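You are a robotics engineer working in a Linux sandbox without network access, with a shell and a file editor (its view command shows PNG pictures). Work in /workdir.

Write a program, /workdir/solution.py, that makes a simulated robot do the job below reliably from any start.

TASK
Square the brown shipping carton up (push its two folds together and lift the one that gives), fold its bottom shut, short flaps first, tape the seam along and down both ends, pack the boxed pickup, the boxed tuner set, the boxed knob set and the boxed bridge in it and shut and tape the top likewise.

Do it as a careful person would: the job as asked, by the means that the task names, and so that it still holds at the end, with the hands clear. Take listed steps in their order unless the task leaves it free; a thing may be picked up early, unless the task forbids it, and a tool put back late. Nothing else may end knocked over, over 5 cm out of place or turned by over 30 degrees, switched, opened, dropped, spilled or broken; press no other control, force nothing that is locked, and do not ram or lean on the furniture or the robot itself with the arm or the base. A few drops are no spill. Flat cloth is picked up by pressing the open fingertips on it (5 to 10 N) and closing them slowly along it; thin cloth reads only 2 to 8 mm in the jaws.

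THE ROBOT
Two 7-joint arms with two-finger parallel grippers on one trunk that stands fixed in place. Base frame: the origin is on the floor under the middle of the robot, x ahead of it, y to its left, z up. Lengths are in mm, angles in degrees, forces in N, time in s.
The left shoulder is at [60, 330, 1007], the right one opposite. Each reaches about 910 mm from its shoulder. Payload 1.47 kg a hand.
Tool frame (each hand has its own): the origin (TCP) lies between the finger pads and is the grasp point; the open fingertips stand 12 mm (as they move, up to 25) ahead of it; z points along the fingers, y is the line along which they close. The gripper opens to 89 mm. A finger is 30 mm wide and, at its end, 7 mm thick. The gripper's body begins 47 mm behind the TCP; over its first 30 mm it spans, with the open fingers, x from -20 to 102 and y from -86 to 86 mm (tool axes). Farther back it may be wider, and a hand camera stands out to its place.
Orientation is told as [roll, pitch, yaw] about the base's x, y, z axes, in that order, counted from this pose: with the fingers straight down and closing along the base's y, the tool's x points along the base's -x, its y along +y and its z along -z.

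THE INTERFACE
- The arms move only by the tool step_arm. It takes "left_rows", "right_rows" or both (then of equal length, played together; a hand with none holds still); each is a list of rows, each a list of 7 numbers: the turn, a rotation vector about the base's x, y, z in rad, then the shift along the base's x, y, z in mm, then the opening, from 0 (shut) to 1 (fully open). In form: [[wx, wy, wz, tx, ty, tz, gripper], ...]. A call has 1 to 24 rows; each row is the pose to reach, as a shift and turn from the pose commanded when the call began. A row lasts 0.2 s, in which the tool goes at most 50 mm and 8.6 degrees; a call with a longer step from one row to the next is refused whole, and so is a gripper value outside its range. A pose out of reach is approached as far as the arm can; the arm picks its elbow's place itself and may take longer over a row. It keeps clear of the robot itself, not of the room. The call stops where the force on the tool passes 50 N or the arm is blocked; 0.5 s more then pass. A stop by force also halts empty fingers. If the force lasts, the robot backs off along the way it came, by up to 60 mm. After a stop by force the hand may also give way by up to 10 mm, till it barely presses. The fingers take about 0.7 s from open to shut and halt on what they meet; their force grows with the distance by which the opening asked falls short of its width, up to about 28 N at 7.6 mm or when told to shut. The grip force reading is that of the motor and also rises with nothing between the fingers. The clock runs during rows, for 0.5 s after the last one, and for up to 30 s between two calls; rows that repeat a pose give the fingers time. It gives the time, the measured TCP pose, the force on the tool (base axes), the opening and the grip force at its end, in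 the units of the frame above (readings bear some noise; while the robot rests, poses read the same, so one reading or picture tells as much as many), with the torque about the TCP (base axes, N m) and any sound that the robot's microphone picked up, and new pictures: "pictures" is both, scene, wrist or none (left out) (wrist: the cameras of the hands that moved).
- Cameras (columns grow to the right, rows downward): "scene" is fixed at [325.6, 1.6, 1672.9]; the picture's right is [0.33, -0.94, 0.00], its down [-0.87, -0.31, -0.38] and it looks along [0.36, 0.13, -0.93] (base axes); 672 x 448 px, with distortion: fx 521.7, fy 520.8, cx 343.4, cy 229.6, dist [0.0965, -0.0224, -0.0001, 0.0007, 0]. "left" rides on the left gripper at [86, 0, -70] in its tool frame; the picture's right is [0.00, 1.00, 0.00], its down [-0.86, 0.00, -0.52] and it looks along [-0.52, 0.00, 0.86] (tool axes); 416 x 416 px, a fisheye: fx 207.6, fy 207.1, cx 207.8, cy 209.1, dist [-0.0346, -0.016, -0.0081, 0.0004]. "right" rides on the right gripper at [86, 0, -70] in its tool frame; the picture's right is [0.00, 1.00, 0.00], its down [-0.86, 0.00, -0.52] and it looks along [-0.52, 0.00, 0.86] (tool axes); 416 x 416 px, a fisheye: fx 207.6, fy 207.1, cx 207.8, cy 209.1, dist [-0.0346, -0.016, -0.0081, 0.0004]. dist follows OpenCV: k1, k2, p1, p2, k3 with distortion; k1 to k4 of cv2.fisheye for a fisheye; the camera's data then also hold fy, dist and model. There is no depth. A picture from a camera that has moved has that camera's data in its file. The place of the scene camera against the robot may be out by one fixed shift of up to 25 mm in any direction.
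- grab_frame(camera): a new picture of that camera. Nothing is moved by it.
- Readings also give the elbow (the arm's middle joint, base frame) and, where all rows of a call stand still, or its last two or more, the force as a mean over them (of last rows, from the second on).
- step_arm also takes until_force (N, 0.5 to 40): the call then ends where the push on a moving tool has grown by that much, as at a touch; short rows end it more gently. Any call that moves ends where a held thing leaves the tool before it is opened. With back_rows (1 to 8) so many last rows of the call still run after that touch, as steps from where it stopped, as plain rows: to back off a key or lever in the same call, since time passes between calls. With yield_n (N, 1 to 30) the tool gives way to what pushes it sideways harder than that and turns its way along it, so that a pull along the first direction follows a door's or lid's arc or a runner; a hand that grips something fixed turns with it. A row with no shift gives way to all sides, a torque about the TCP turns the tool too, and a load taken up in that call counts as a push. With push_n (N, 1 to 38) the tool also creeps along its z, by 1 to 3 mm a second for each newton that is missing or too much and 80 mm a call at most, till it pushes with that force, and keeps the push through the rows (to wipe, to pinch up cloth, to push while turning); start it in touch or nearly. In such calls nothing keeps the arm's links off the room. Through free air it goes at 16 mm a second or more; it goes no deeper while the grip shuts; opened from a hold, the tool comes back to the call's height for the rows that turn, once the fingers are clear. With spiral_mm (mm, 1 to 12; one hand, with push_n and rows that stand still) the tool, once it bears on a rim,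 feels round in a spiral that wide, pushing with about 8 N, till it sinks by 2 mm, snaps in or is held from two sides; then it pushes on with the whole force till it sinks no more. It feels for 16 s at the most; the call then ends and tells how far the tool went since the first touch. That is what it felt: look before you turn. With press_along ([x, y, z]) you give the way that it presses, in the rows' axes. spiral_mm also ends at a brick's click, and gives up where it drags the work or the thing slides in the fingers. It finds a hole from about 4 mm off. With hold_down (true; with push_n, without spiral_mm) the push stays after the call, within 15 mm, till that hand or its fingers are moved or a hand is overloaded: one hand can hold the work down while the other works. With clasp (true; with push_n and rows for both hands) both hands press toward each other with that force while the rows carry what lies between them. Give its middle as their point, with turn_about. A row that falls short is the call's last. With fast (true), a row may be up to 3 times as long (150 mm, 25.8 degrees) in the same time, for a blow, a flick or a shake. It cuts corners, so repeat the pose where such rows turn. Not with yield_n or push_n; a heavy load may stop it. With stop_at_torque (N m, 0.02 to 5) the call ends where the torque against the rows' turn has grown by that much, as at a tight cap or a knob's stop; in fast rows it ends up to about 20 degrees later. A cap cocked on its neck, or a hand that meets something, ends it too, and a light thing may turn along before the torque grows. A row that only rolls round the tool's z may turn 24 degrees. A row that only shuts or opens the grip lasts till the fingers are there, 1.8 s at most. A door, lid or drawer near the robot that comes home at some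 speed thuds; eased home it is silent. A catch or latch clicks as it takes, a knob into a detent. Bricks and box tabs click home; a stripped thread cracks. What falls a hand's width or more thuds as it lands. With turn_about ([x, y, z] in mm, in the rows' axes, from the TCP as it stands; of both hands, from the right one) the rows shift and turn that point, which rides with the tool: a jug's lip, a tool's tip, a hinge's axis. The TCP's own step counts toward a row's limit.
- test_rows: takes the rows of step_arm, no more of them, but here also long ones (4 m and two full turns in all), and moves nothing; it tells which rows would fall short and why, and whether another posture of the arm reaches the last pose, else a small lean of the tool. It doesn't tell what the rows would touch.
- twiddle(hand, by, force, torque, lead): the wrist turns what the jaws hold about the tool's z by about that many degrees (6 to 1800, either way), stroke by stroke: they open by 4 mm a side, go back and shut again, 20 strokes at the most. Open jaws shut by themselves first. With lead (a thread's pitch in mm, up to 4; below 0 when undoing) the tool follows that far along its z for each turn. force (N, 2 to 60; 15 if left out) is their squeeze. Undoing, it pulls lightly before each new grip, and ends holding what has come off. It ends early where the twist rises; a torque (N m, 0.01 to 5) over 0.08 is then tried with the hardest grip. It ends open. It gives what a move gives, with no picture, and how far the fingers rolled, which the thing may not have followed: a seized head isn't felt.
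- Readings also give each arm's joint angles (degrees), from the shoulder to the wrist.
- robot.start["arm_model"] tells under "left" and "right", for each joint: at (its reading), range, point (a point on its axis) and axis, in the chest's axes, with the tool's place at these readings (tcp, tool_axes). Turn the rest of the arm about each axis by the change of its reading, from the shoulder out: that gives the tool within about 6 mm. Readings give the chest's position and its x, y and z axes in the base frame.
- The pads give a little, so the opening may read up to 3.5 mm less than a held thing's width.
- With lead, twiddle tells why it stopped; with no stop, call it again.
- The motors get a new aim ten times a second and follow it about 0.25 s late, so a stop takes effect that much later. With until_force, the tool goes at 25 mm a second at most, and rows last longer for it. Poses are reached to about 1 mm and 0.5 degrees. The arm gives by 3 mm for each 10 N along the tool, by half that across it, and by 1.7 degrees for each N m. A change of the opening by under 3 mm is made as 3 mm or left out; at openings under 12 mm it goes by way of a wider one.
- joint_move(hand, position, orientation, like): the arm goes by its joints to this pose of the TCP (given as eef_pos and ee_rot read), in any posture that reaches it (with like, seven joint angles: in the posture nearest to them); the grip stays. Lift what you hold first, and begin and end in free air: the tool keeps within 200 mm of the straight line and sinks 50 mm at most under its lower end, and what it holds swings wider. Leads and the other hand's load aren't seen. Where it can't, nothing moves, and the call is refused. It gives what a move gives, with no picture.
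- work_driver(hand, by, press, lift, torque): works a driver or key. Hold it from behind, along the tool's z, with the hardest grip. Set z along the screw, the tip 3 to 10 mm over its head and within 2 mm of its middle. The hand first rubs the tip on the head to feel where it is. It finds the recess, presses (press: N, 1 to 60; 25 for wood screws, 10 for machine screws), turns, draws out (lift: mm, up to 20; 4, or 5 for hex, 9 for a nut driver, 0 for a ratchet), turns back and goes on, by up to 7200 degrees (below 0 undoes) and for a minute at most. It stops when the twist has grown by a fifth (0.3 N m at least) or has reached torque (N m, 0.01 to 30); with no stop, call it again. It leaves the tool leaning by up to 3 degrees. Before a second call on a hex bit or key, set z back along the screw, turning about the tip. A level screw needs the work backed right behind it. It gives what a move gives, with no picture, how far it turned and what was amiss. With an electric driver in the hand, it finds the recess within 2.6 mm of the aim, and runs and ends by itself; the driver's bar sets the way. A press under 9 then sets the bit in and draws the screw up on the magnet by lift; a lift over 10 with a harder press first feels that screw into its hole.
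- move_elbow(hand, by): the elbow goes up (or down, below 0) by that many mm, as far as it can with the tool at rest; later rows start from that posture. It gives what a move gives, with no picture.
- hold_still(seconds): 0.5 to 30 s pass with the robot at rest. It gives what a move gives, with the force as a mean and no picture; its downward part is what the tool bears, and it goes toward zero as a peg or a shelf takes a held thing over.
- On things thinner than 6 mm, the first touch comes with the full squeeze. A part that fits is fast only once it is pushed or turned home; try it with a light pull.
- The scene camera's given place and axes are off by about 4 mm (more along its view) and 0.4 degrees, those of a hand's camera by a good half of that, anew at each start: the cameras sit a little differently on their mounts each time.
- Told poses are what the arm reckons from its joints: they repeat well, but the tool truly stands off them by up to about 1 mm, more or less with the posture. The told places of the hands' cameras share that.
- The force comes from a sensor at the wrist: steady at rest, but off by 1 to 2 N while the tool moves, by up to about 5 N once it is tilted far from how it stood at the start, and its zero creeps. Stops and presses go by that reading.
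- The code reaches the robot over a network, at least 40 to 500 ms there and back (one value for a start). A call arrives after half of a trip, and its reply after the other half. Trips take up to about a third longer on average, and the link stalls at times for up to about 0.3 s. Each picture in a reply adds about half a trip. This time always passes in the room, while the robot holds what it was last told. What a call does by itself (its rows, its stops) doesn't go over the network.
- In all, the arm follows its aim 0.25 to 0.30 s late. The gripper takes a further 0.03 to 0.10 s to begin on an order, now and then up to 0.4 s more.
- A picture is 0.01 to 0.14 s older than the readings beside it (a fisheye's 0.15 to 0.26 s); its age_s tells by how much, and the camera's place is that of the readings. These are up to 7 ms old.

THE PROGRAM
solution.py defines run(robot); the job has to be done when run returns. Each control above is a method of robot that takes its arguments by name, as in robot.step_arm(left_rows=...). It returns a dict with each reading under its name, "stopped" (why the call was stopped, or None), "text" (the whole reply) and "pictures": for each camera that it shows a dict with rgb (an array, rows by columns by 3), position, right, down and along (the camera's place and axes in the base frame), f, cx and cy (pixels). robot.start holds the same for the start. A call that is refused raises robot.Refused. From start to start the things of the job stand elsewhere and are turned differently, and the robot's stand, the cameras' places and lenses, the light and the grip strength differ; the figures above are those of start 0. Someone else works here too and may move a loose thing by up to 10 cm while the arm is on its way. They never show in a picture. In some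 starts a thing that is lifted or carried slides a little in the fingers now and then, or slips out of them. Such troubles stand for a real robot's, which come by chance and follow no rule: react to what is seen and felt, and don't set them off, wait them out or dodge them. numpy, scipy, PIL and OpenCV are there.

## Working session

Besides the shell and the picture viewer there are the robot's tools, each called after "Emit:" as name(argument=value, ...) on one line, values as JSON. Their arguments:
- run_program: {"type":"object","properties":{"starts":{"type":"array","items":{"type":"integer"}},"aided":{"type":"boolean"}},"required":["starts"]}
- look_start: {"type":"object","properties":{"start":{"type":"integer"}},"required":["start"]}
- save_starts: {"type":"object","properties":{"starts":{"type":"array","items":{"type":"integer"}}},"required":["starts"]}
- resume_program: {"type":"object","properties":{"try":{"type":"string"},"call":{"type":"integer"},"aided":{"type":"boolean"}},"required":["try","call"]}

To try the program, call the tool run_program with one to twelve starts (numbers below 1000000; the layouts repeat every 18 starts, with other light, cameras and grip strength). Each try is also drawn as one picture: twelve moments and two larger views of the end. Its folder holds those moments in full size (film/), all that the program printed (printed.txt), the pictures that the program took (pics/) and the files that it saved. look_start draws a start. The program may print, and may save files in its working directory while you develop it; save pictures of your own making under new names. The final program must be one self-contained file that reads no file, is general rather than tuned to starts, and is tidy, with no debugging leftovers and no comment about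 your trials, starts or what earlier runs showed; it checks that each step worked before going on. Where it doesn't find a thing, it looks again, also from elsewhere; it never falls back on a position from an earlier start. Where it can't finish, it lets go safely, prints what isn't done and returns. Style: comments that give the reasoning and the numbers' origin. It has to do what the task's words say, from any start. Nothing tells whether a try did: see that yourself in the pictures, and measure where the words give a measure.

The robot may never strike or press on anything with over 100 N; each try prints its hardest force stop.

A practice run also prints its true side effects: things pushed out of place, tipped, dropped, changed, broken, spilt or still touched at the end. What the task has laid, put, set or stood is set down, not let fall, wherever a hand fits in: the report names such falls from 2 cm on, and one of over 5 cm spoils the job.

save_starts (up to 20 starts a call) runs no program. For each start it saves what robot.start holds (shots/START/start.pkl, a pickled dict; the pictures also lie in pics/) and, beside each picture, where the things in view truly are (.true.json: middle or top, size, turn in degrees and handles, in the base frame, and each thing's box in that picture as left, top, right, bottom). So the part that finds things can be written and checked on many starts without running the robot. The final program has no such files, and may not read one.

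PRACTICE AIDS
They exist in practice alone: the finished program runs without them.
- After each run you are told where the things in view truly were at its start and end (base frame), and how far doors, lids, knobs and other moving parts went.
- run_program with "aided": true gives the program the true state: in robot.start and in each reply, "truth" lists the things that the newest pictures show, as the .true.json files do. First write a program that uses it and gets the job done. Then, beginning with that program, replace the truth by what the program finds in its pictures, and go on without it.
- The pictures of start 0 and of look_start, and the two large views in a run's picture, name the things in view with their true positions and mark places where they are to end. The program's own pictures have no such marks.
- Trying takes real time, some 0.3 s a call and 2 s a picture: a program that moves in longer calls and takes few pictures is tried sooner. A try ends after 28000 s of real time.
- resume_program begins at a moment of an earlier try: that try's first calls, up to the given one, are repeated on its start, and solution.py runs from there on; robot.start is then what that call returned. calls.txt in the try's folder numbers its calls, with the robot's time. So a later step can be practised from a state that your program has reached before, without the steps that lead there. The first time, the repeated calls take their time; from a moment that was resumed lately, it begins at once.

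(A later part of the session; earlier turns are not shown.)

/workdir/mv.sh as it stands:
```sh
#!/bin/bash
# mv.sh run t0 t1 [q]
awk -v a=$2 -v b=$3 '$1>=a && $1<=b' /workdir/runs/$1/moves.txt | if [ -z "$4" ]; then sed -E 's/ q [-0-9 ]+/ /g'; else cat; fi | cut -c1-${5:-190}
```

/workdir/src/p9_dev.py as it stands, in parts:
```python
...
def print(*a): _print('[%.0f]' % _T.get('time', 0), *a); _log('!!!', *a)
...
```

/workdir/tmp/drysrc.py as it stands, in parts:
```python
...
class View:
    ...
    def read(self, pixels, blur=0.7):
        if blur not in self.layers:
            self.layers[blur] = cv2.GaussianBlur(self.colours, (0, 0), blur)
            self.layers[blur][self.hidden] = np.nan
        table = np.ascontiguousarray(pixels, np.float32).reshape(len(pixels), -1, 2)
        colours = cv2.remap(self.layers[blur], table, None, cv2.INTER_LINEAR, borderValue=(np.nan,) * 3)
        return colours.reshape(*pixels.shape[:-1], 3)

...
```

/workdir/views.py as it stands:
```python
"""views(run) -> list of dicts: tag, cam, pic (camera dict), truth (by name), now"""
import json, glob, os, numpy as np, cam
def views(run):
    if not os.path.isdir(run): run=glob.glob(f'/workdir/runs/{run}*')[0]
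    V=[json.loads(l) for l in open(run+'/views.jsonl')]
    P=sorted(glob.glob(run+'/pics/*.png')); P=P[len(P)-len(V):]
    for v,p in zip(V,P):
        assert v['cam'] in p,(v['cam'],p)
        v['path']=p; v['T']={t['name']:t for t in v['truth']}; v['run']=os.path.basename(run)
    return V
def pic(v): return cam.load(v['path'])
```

View /workdir/runs/046_start6/film.png

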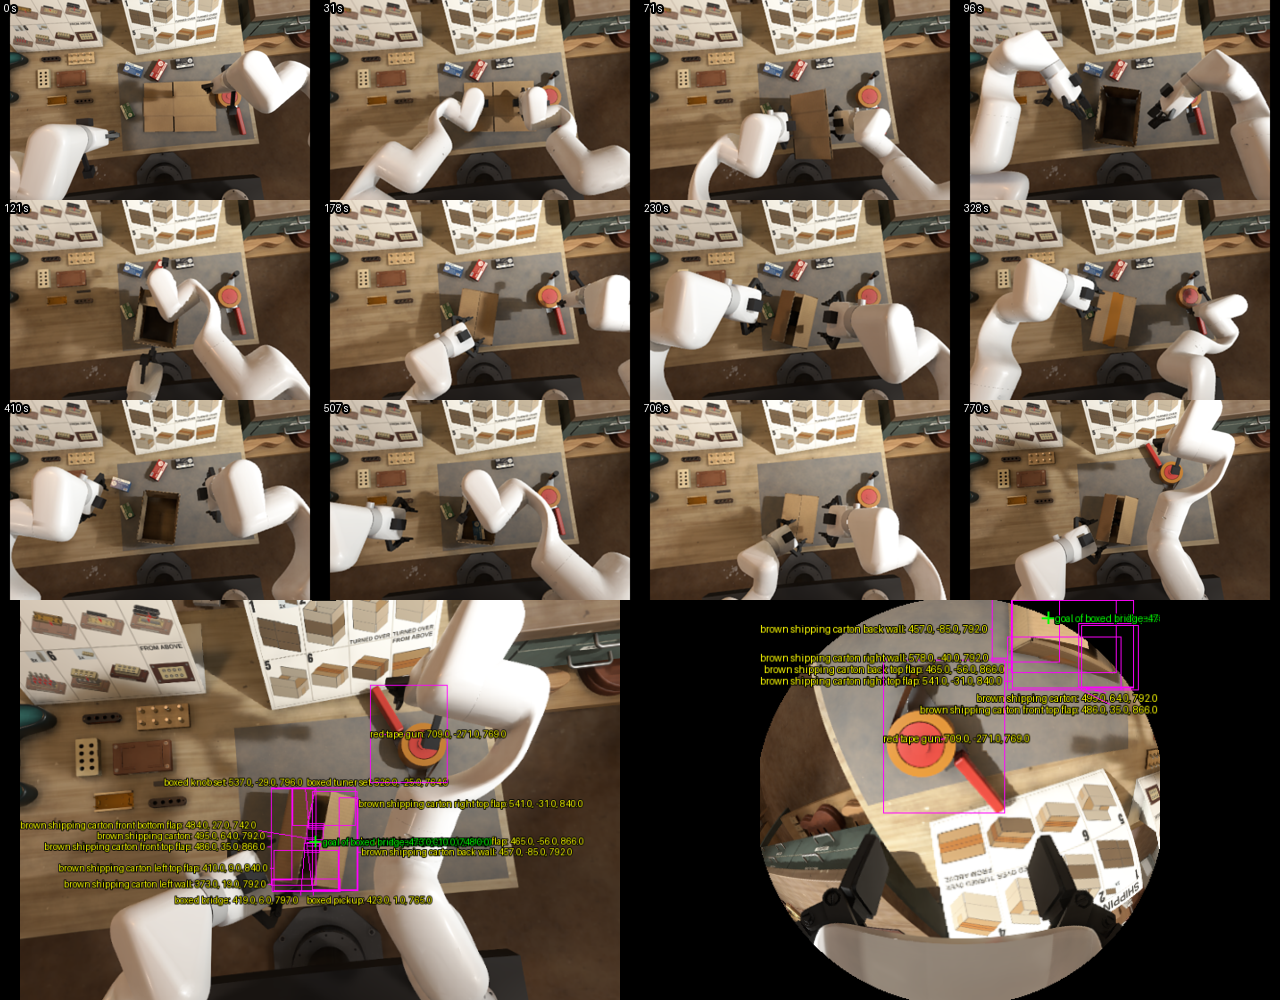

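```bash
cd /workdir && awk '$1>=515 && $1<=660 || /!!!|packed/' runs/046_start5/dev.txt | grep -v "flap_angle\|spot gun" | cut -c1-150; ./mv.sh 046_start5 528 575 | grep -v "travel" | cut -c1-170; echo; awk '$1>=350 && $1<=440 || /!!!/' runs/046_start2/dev.txt | grep "knob" | cut -c1-150; echo;  awk '$1>=380 && $1<=500 || /!!!/' runs/046_start6/dev.txt | grep "tuner" | cut -c1-150; ./mv.sh 046_start6 458 468 | cut -c1-170
```

```text
336 _ach.packed.see carton  ((552, -53) turned -7, [0, 0]) [0.39] err +3.7 -1.2 +1.2 z792 tilt90 backB=90 frontB=90 leftB=90 leftW=88 rightB=90 t0.6
   packed pickup [0.82, 0.67] ('-0.1 -0.4 -0.8', 765.0, 0)
434 _ach.packed.see carton  ((557, -53) turned -8, [0, 0]) [0.39] err +1.3 -0.9 +0.1 z792 tilt90 backB=90 frontB=90 leftB=90 leftW=88 rightB=90 t0.5
   packed tuner set [0.83, 0.68] ('+2.9 +1.0 -0.0', 764.0, 0)
528 _ach.packed.see carton  ((558, -52) turned -8, [0, 0]) [0.42] err +1.5 -0.4 -0.0 z792 tilt90 backB=90 frontB=90 leftB=90 leftW=88 rightB=90 t0.6
   packed knob set [0.8, 0.67] ('+0.1 +0.5 -1.0', 796.0, 0)
533 _ach.pack.fetch.approach.spot box bridge (806, -280) turned -63 [0.75, 0.73, 0.35] err +0.2 +1.8 -1.5 t0.2
536 _ach.pack.fetch.approach.spot box bridge (805, -280) turned -62 [0.76, 0.76, 0.41] err -0.1 +1.2 -0.7 t0.2
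!!! Trying to pack the bridge: the bridge left the right hand.
555 _ach.survey.spot box bridge (787, -278) turned -63 [0.68, 0.58, 0.48] err +2.7 -0.6 -1.0 t0.8
569 _ach.pack.fetch.approach.spot box bridge (787, -274) turned -63 [0.75, 0.75, 0.69] err -0.7 +1.0 -1.4 t0.4
572 _ach.pack.fetch.approach.spot box bridge (787, -275) turned -63 [0.75, 0.75, 0.46] err -0.0 +0.9 -0.5 t0.3
!!! Trying to pack the bridge: the bridge left the right hand.
591 _ach.survey.spot box bridge (793, -276) turned -66 [0.67, 0.66, 0.47] err +3.2 +0.4 +0.1 t0.7
604 _ach.pack.fetch.approach.spot box bridge (792, -273) turned -67 [0.73, 0.71, 0.64] err +0.4 +1.1 -1.2 t0.4
608 _ach.pack.fetch.approach.spot box bridge (792, -273) turned -67 [0.74, 0.74, 0.42] err +0.1 +1.2 -0.8 t0.3
621 _ach.pack.stow.see carton  ((558, -54) turned -7, [0, 0]) [0.42] err +2.0 -1.9 +0.5 z792 tilt90 backB=90 frontB=90 leftB=90 leftW=88 rightB=90 t0.
640 _ach.packed.see carton  ((558, -54) turned -7, [0, 0]) [0.41] err +2.4 -0.8 +0.7 z792 tilt90 backB=90 frontB=90 leftB=90 leftW=88 rightB=90 t0.5
   packed bridge [0.7, 0.58] ('-0.9 +1.1 -0.7', 797.0, 0)
645 _ach.fold_short.look.see carton  ((557, -54) turned -7, [0, 0]) [0.37, 0.32] err +2.1 -0.5 +0.9 z792 tilt90 backB=90 frontB=90 leftB=90 leftW=88 r
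531.9 fetch:1899 |r 772 -272 1000 F 0.5 -0.8 -0.1 w68/0 
533.4 approach:1735 |r 791 -271 890 F 0.1 -0.7 -0.5 w68/0 
536.5 approach:1735 |r 792 -270 810 F 0.1 -0.8 0.0 w68/0 
539.2 fetch:1902 |r 792 -268 804 F 0.1 -1.1 0.0 w68/0 
541.2 grasp_box:1525 |r 792 -268 776 F 0.2 -0.8 -0.1 w68/0 
543.0 grasp_box:1527 |r 792 -268 776 F 0.1 -1.0 0.3 w50/16 
545.9 grasp_box:1533 |r 772 -269 1000 F -0.1 -0.6 -1.6 w50/16 
547.5 stow:1917 |r 741 -242 1001 F -0.2 -0.7 0.1 w43/0 thud stopped in row 3 (right hand): the held thing left the tool; the commanded 
558.8 park:1883 |l 530 184 1023 F -0.4 0.0 -0.1 w89/0 
564.5 fetch:1899 |r 687 -251 1015 F 0.5 -0.4 -0.5 w68/0 
567.0 fetch:1899 |r 743 -267 999 F 0.3 -0.9 -0.1 w68/0 
569.2 approach:1735 |r 778 -264 892 F 0.4 -0.7 -0.2 w68/0 
571.8 approach:1735 |r 778 -264 810 F -0.2 -0.9 -0.4 w68/0 
574.4 fetch:1902 |r 778 -261 804 F 0.2 -0.8 0.3 w68/0 

369 _ach.pack.fetch.approach.spot box knob set (726, -193) turned 37 [0.65, 0.65, 0.35] err +0.6 +0.6 -0.6 t0.2
371 _ach.pack.fetch.approach.spot box knob set None [0.55, 0.25, 0.23] true (726, -194) turned 38 t0.2
!!! Trying to pack the knob set: the knob set is no longer where it was.
379 _ach.survey.spot box knob set (726, -195) turned 37 [0.72, 0.72, 0.47] err -0.1 -0.6 -1.1 t0.4
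387 _ach.pack.fetch.approach.spot box knob set (726, -193) turned 37 [0.66, 0.66, 0.35] err +0.1 +0.7 -0.6 t0.2
389 _ach.pack.fetch.approach.spot box knob set None [0.5, 0.26, 0.25] true (726, -194) turned 38 t0.2
!!! Trying to pack the knob set: the knob set is no longer where it was.
398 _ach.survey.spot box knob set (727, -194) turned 37 [0.72, 0.72, 0.47] err +0.2 -0.6 -1.1 t0.4
408 _ach.pack.fetch.approach.spot box knob set (726, -193) turned 37 [0.66, 0.65, 0.35] err +0.4 +0.4 -0.6 t0.2
410 _ach.pack.fetch.approach.spot box knob set None [0.55, 0.26, 0.23] true (726, -194) turned 38 t0.2
!!! Trying to pack the knob set: the knob set is no longer where it was.
418 _ach.survey.spot box knob set (727, -195) turned 37 [0.73, 0.73, 0.46] err +0.2 -0.9 -0.6 t0.4
426 _ach.pack.fetch.approach.spot box knob set (726, -194) turned 37 [0.65, 0.65, 0.3] err +0.1 -0.2 -0.6 t0.2
428 _ach.pack.fetch.approach.spot box knob set (725, -194) turned 37 [0.55, 0.26, 0.24] err -0.5 +0.4 -1.1 t0.2

413 _ach.survey.spot box tuner set (725, -38) turned 146 [0.78, 0.78, 0.58] err -0.9 +0.8 +0.2 t0.5
465 _ach.pack.fetch.approach.spot box tuner set (726, -37) turned 145 [0.81, 0.8, 0.57] err -1.1 -0.2 -0.5 t0.2
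467 _ach.pack.fetch.approach.spot box tuner set (726, -37) turned 145 [0.77, 0.77, 0.45] err -1.1 -0.2 -0.5 t0.2
!!! Trying to pack the tuner set: the tuner set left the right hand.
481 _ach.survey.spot box tuner set (730, -33) turned 149 [0.78, 0.77, 0.72] err -1.2 +0.9 -0.2 t0.9
491 _ach.pack.fetch.approach.spot box tuner set (730, -32) turned 148 [0.82, 0.81, 0.78] err -0.6 -0.1 -0.9 t0.4
493 _ach.pack.fetch.approach.spot box tuner set (729, -34) turned 148 [0.78, 0.78, 0.76] err -1.4 +1.5 -0.5 t0.4
459.7 park:1883 |l 470 220 1023 F 1.3 -0.3 -0.2 w89/0 
463.7 fetch:1899 |r 694 -60 1001 F 0.1 0.2 0.1 w70/0 
465.2 approach:1735 |r 721 -49 890 F 0.2 0.4 -0.1 w70/0 
467.2 approach:1735 |r 731 -45 815 F 0.2 0.1 0.2 w70/0 
```

```bash
cd /workdir && ls runs/038*/ runs/038*/film | head -40; ls runs/038*/pics | tail -5; grep -n "seat\|tag" runs/046_start6/views.jsonl | awk -F: '{print $1}' | tail -1; ./py -c "
import views as VW
V=VW.views('046_start6')
for v in V[-14:]: print(v['tag'],v['path'][-14:],round(v['now']['time']))
"
```

```text
runs/038_start13/:
calls.txt
film
film.png
moves.txt
pics
printed.txt
solution.py
views.jsonl

runs/038_start13/film:
00_225s.png
01_229s.png
02_255s.png
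03_271s.png
04_306s.png
05_325s.png
06_364s.png
07_385s.png
08_429s.png
09_455s.png
10_495s.png
11_495s.png
305_left.png
306_right.json
306_right.png
307_scene.json
307_scene.png
103
_ach.tape.look /393_right.png 698
_ach.tape s/398_left.png 706
_ach.tape /399_right.png 706
_ach.tape.fetch_gun.approach /402_right.png 712
_ach.tape.fetch_gun.approach /404_right.png 714
_ach.tape /410_right.png 729
_ach.survey s/419_left.png 746
_ach.survey /420_right.png 746
_ach.taped.look s/422_left.png 749
_ach.taped.look /423_right.png 749
_ach.tape.look s/425_left.png 752
_ach.tape.look /426_right.png 752
_ach.tape s/429_left.png 758
_ach.tape /430_right.png 758
```

```bash
cd /workdir && ./py -c "
from PIL import Image
ims=[Image.open(p) for p in ('runs/038_start13/pics/306_right.png','runs/046_start6/pics/404_right.png','runs/046_start6/pics/410_right.png')]
s=Image.open('runs/038_start13/pics/307_scene.png')
W=Image.new('RGB',(416*3,416+448))
for i,m in enumerate(ims): W.paste(m,(416*i,0))
W.paste(s,(0,416)); W.paste(Image.open('runs/046_start6/pics/420_right.png'),(700,416))
W.save('tmp/a.png')"; tail -1 runs/038_start13/views.jsonl | ./py -c "
import json,sys
for t in json.loads(sys.stdin.read())['truth']:
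    if 'gun' in t['name']: print(t)"
```

```text
{'name': 'red tape gun', 'centre': [727.0, -367.0, 768.0], 'size': [307.0, 125.0, 58.0], 'yaw': 7.0, 'tilt': 177, 'foot_top_z': [730.0, 805.0], 'handles': [[632.0, -362.0, 763.0]]}
```

View /workdir/tmp/a.png

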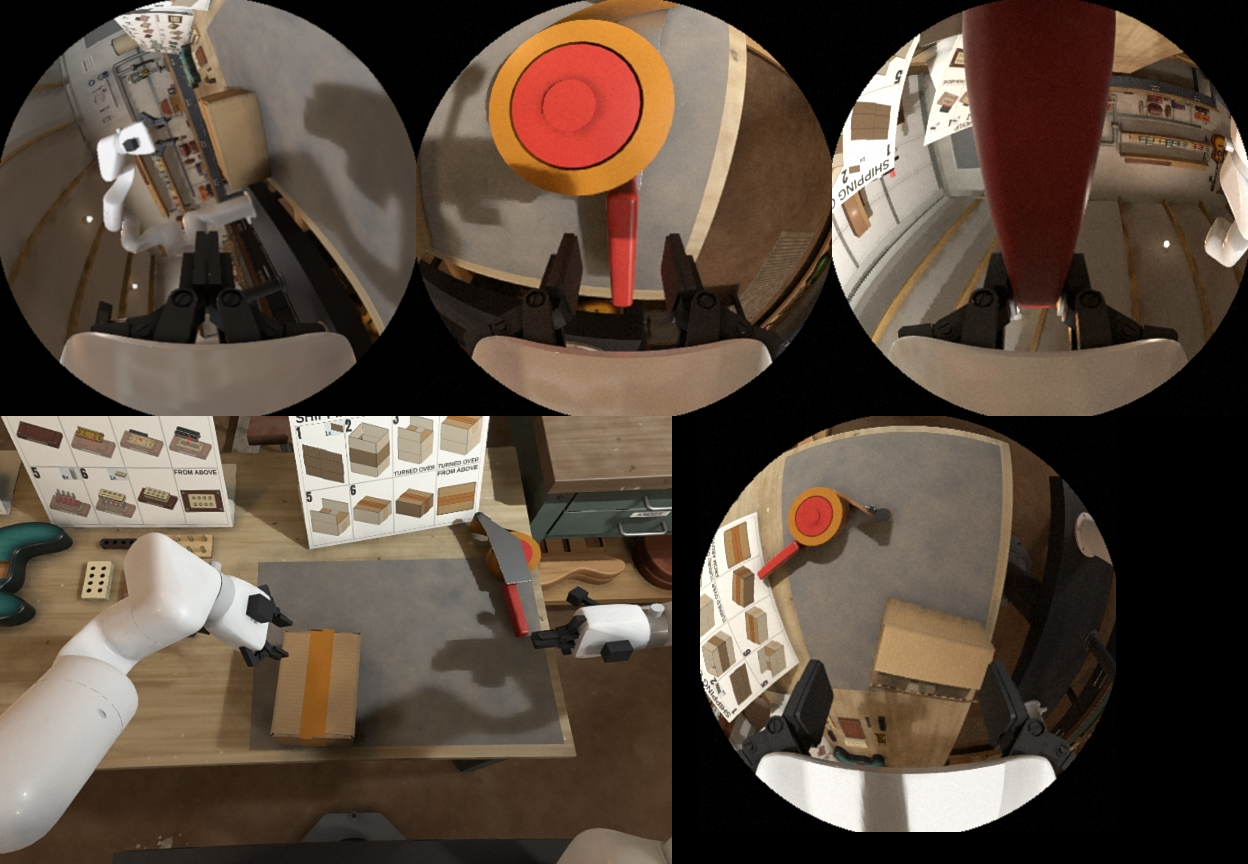

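```bash
cd /workdir && cp -r src tmp/src_ctx10a && cat dry.py && cat src/x1.py
```

```text
"""kinematic dry run of the sources with nominal eyes"""
import sys, types, numpy as np, math, os, json, glob
import ik, lay, arms_gap
from scipy.spatial.transform import Rotation as Rot
S=types.ModuleType('S'); SRC=''.join(open('src/'+f+'.py').read() for f in 'p0_head p1a_fit p1b_find p2_plan p3_steps p4_run'.split())
open('tmp/drysrc.py','w').write(SRC); exec(compile(SRC,'tmp/drysrc.py','exec'),S.__dict__)
GAP=15; H=('left','right'); D=np.diag([-1.,1,-1]); CN='brown shipping carton'
def track(h,q,p,R):
    for k in range(12):
        p0,R0,P,W,J=ik.jac(h,q); e=np.r_[(p-p0)/1000,ik.rv(R@R0.T)]
        if np.abs(e).max()<2e-4: break
        dq=J.T@np.linalg.solve(J@J.T+1e-4*np.eye(6),e); dq*=min(1,.06/np.abs(dq).max()); q=np.clip(q+dq,np.maximum(ik.LO,[-9,-9,-9,.4,-9,-9,-9]),ik.HI)
    return q
class Fake:
    class Refused(Exception): pass
    def __init__(s):
        s.q={'left':np.radians([73.8,-21.9,-61.1,114.5,-19.6,77.2,-160.9]),'right':np.radians([46.2,-15.1,-8.1,115.7,-2.1,79.2,-141.1])}
        s.cmd={h:ik.fk(h,s.q[h])[:2] for h in H}; s.g={h:1 for h in H}; s.t=0; s.start=s.o(); s.worst={}; s.calls=0
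    def o(s):
        o=dict(time=s.t,stopped=None,text='heard: rip snap',heard='rip snap')
        for h in H:
            p,R=s.cmd[h]
            o.update({h+'_eef_pos':p,h+'_ee_rot':Rot.from_matrix(R@D).as_euler('xyz',degrees=True),h+'_ft_force':[0,0,0],h+'_grip_width':max(22,89*s.g[h]+3*(38<89*s.g[h]<47)),h+'_grip_force':20,h+'_joint angles':np.degrees(s.q[h])})
        return o
    def where(s):
        f=sys._getframe(2)
        while f.f_code.co_name in ('move','both','grip','through','_restore','_send','_call','<lambda>','rise','travel','approach'): f=f.f_back
        return f'{f.f_code.co_name}:{f.f_lineno}'
    def step_arm(s,until_force=None,**kw):
        w=s.where(); s.calls+=1; c0=dict(s.cmd); n=len(next(iter(kw.values())))
        for i in range(n):
            for h in H:
                if h+'_rows' not in kw: continue
                r=kw[h+'_rows'][i]; p,R=c0[h][0]+r[3:6],Rot.from_rotvec(r[:3]).as_matrix()@c0[h][1]
                assert np.linalg.norm(p-s.cmd[h][0])<=50 and np.degrees(np.linalg.norm(ik.rv(R@s.cmd[h][1].T)))<8.6 and 0<=r[6]<=1,(w,r)
                st=S.stretch(h,S.Pose(p,R))
                if st>636: s.worst[(w,h[0],'stretch')]=max(s.worst.get((w,h[0],'stretch'),(0,)),(round(st),))
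                q=track(h,s.q[h],p,R); err=np.linalg.norm(ik.fk(h,q)[0]-p); jump=np.degrees(np.abs(q-s.q[h]).max())
                Q=np.degrees(q); m=np.minimum(Q-np.degrees(ik.LO),np.degrees(ik.HI)-Q); m[3]=min(m[3],Q[3]-25)
                if m.min()<6 or err>1 or jump>36:
                    k=(w,h[0]); v=(round(m.min()),f'j{m.argmin()+1}',round(err),round(jump),Q.round().astype(int).tolist())
                    if k not in s.worst or v<s.worst[k]: s.worst[k]=v
                if os.environ.get('V','~') in w: print(w,h[0],p.round(),Q.round(),round(st),round(err))
                s.q[h]=q; s.cmd[h]=p,R; s.g[h]=r[6]
            if i%2==0:
                P=[S.hand_outline(S.Pose(*s.cmd[h],s.g[h])) for h in H]; d=np.linalg.norm(P[0][:,None]-P[1],axis=2).min()
                if d<16: s.worst[(w,'hands')]=min(s.worst.get((w,'hands'),(99,)),(round(d),))
                g=arms_gap.gap(s.q['left'],s.q['right'])
                if g[0]<GAP: s.worst[(w,'arms')]=min(s.worst.get((w,'arms'),(99,)),g)
                b=s.job and s.job.bench
                if b and b.gun and w.split(':')[0] in('quarter_turn','turn_over','slide_carton','square_up','fold_short_flaps','fold','crease','look','hold_shut','square','slide_flat','park','taped'):
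                    for h,pts in zip(H,P):
                        G={'gun':S.Place(*b.gun.at(78,26),0).gap(pts,50,50,29),'gun2':b.gun.gap(pts,150,14,20),'table':pts[18:,2].min()-740}
                        for nm,pl in b.boxes.items(): G[nm]=pl.gap(pts,*pl.size/2)
                        for nm,g in G.items():
                            if g<8: s.worst[(w,h[0],nm)]=min(s.worst.get((w,h[0],nm),(99,)),(round(g),))
        s.t+=.5+.2*n
        return s.o()
    def joint_move(s,hand,position,orientation,like):
        p,R=np.array(position),Rot.from_euler('xyz',orientation,degrees=True).as_matrix()@D
        s.q[hand]=ik.track(hand,np.radians(like),[(p,R)],n=6); s.cmd[hand]=p,R; s.t+=2
        return s.o()
def layout(n):
    T=lay.layout(n)
    for f in glob.glob(f'runs/*_start{n}/views.jsonl'):
        for l in list(open(f))[:5]:
            for t in json.loads(l)['truth']: T.setdefault(t['name'],t)
    return T
O=dict(S.__dict__)
def go(n,moved=None):
    T=layout(n)
    if 'wound copper coil' not in T or 'red tape gun' not in T or any('boxed '+k not in T for k in S.BOXES): print(n,'incomplete'); return
    S.__dict__.update(O); W={}
    t=T[CN+' back wall']; v=-S.unit(t['axis']); c=np.array(t['centre'])+75*np.cross(S.Z,v); W['flat']=S.Place(c[0],c[1],740,S.bearing(v))
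    t=T['red tape gun']; W['gun']=S.Place(*(np.array(t['centre'])+S.turn(S.Z,t['yaw'])@(-42,-17,0))[:2],769,t['yaw'])
    for k in S.BOXES: t=T['boxed '+k]; W[k]=S.Box(k,S.BOXES[k][0],True,S.Place(*t['centre'],t['yaw']))
    coil=T['wound copper coil']['centre']; mat=S.Place(coil[0]-40,coil[1]-500,740,0)
    class E:
        def __init__(s,*a): pass
        view=views=lambda s,*a:[0,0]
        calibrate=lambda s,h:0
        gun_seat=lambda s,last:S.Pose(2*S.Z,np.eye(3))
    S.Eyes=E; S.press=lambda *a,**k:0.
    S.find_mat=lambda v:mat; S.find_leaflet=lambda v,m:S.Place(max(mat.c[0]+265,*(W[k].c[0]+70 for k in S.BOXES)),0,740,0)
    S.find_flat=lambda *a:W['flat']; S.find_gun=lambda *a:W['gun']; S.find_box=lambda v,a,k,*x,**y:W[k]
    S.find_carton=lambda v,last,st:(S.Place(*last.c,last.yaw),st[-1] if len(st)!=2 or st[-1] is S.SHUT else st[0])
    S.flap_angle=lambda v,c,a,k:50 if sys._getframe(2).f_code.co_name=='creased' else 0
    S.tape_shows=lambda *a:True; S.fit_box=lambda v,g,*a:(g,1)
    def slide_flat(arms,flat,goal): O['slide_flat'](arms,flat,goal); print('    flat',flat,'->',goal); W['flat']=S.Place(*goal.c,goal.yaw+(180 if W['flat'].e[0]<0 else 0))
    def slide_box(arms,hand,a,b):
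        O['slide_box'](arms,hand,a,b); k=min(S.BOXES,key=lambda k:np.linalg.norm(W[k].c-a.p)); W[k]=W[k].at_place(S.Place(*(W[k].c+b.p-a.p),W[k].yaw)); print('    pull',k,hand,(b.p-a.p).round())
    def slide_carton(arms,a,b): O['slide_carton'](arms,a,b); print('    shift',a,b)
    S.slide_flat,S.slide_box,S.slide_carton=slide_flat,slide_box,slide_carton
    r=Fake(); print('#### start',n)
    class J(O['Job']):
        def __init__(s,rb): super().__init__(rb); rb.job=s
        def pack(s,name):
            if moved and name==moved[0]: W[name]=W[name].at_place(S.Place(*(W[name].c+(*moved[1],0)),W[name].yaw)); moved[0]=None
            super().pack(name)
    S.Job=J
    S.run(r)
    print('    site',r.job.site,'time',round(r.t),'calls',r.calls)
    for k,v in r.worst.items(): print('    !',*k,*v)
if __name__=='__main__':
    for n in map(int,sys.argv[1:]): go(n)

def run(robot):
    arms = Arms(robot)
    mirror = 1 if arms.pose('left').p[2] > arms.pose('right').p[2] else -1
    flat = Place(476, -48, TABLE, -14) if mirror == 1 else Place(491, 59, TABLE, -1)
    goal = Place(490, 40, ON_FLAPS, -6)
    g = 'left' if mirror == 1 else 'right'
    for h in HANDS: arms.sent[h] = arms.aim[h] = arms.pose(h)._replace(grip=0.7)
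    lying = lying_place(flat, mirror)
    first, last = pitches(*(lying, goal)[::mirror])[1:][::mirror]
    print(first, last)
    rows = arms._rows({h: [clasp(lying.raised(lying.c[2] + 60), .2 * first, 82 if s == mirror else 100)(s)] for h, s in HANDS.items()}, 20, 5)
    for r in [arms.aim] + rows:
        try: arms.move(**dict(r))
        except Trouble as t: print(t); break
        o = robot.grab_frame(camera=g); T = {t['name']: t for t in o['truth']}
        P = arms.pose(g); tip = P.p + P.R @ (-15, 0, 21.5)
        print(((tip - lying.c) @ lying.R).round(1), arms.force(g), [(n[22:], t.get('now'), ((t['centre'] - lying.c) @ lying.R).round(1)[1:]) for n, t in T.items() if n.endswith('wall') or n.endswith('carton')])
        if arms.force(g)[2] > 25: break
```

```bash
cd /workdir && ls && wc -l src/*.py
```

```text
__pycache__
arms_gap.py
cam.py
dry.py
dry2.sh
ev.py
ik.py
kin.py
last.sh
lay.py
mk.sh
mka.sh
montage.py
mv.sh
pics
plan.py
py
reach.py
runs
shots
solution.py
src
src_old
start0
sub.py
tab.py
tmp
views.py
    17 src/e1.py
    18 src/e2.py
    15 src/e3.py
    20 src/e4.py
    24 src/e5.py
    15 src/e6.py
    10 src/e7.py
    19 src/e8.py
    29 src/f1.py
    26 src/f2.py
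    21 src/f3.py
    39 src/f4.py
    39 src/f5.py
    20 src/f6.py
    14 src/f7.py
    16 src/g1.py
    21 src/g2.py
    21 src/g3.py
    10 src/g4.py
    22 src/g5.py
    17 src/g6.py
    15 src/g7.py
    34 src/g8.py
    20 src/h1.py
    31 src/i1.py
    19 src/i2.py
   402 src/p0_head.py
    99 src/p1_truth.py
   194 src/p1a_fit.py
   255 src/p1b_find.py
   197 src/p2_plan.py
   546 src/p3_steps.py
   373 src/p4_run.py
    89 src/p9_dev.py
    19 src/x1.py
     6 src/x2.py
   136 src/xlib.py
  2868 total
```

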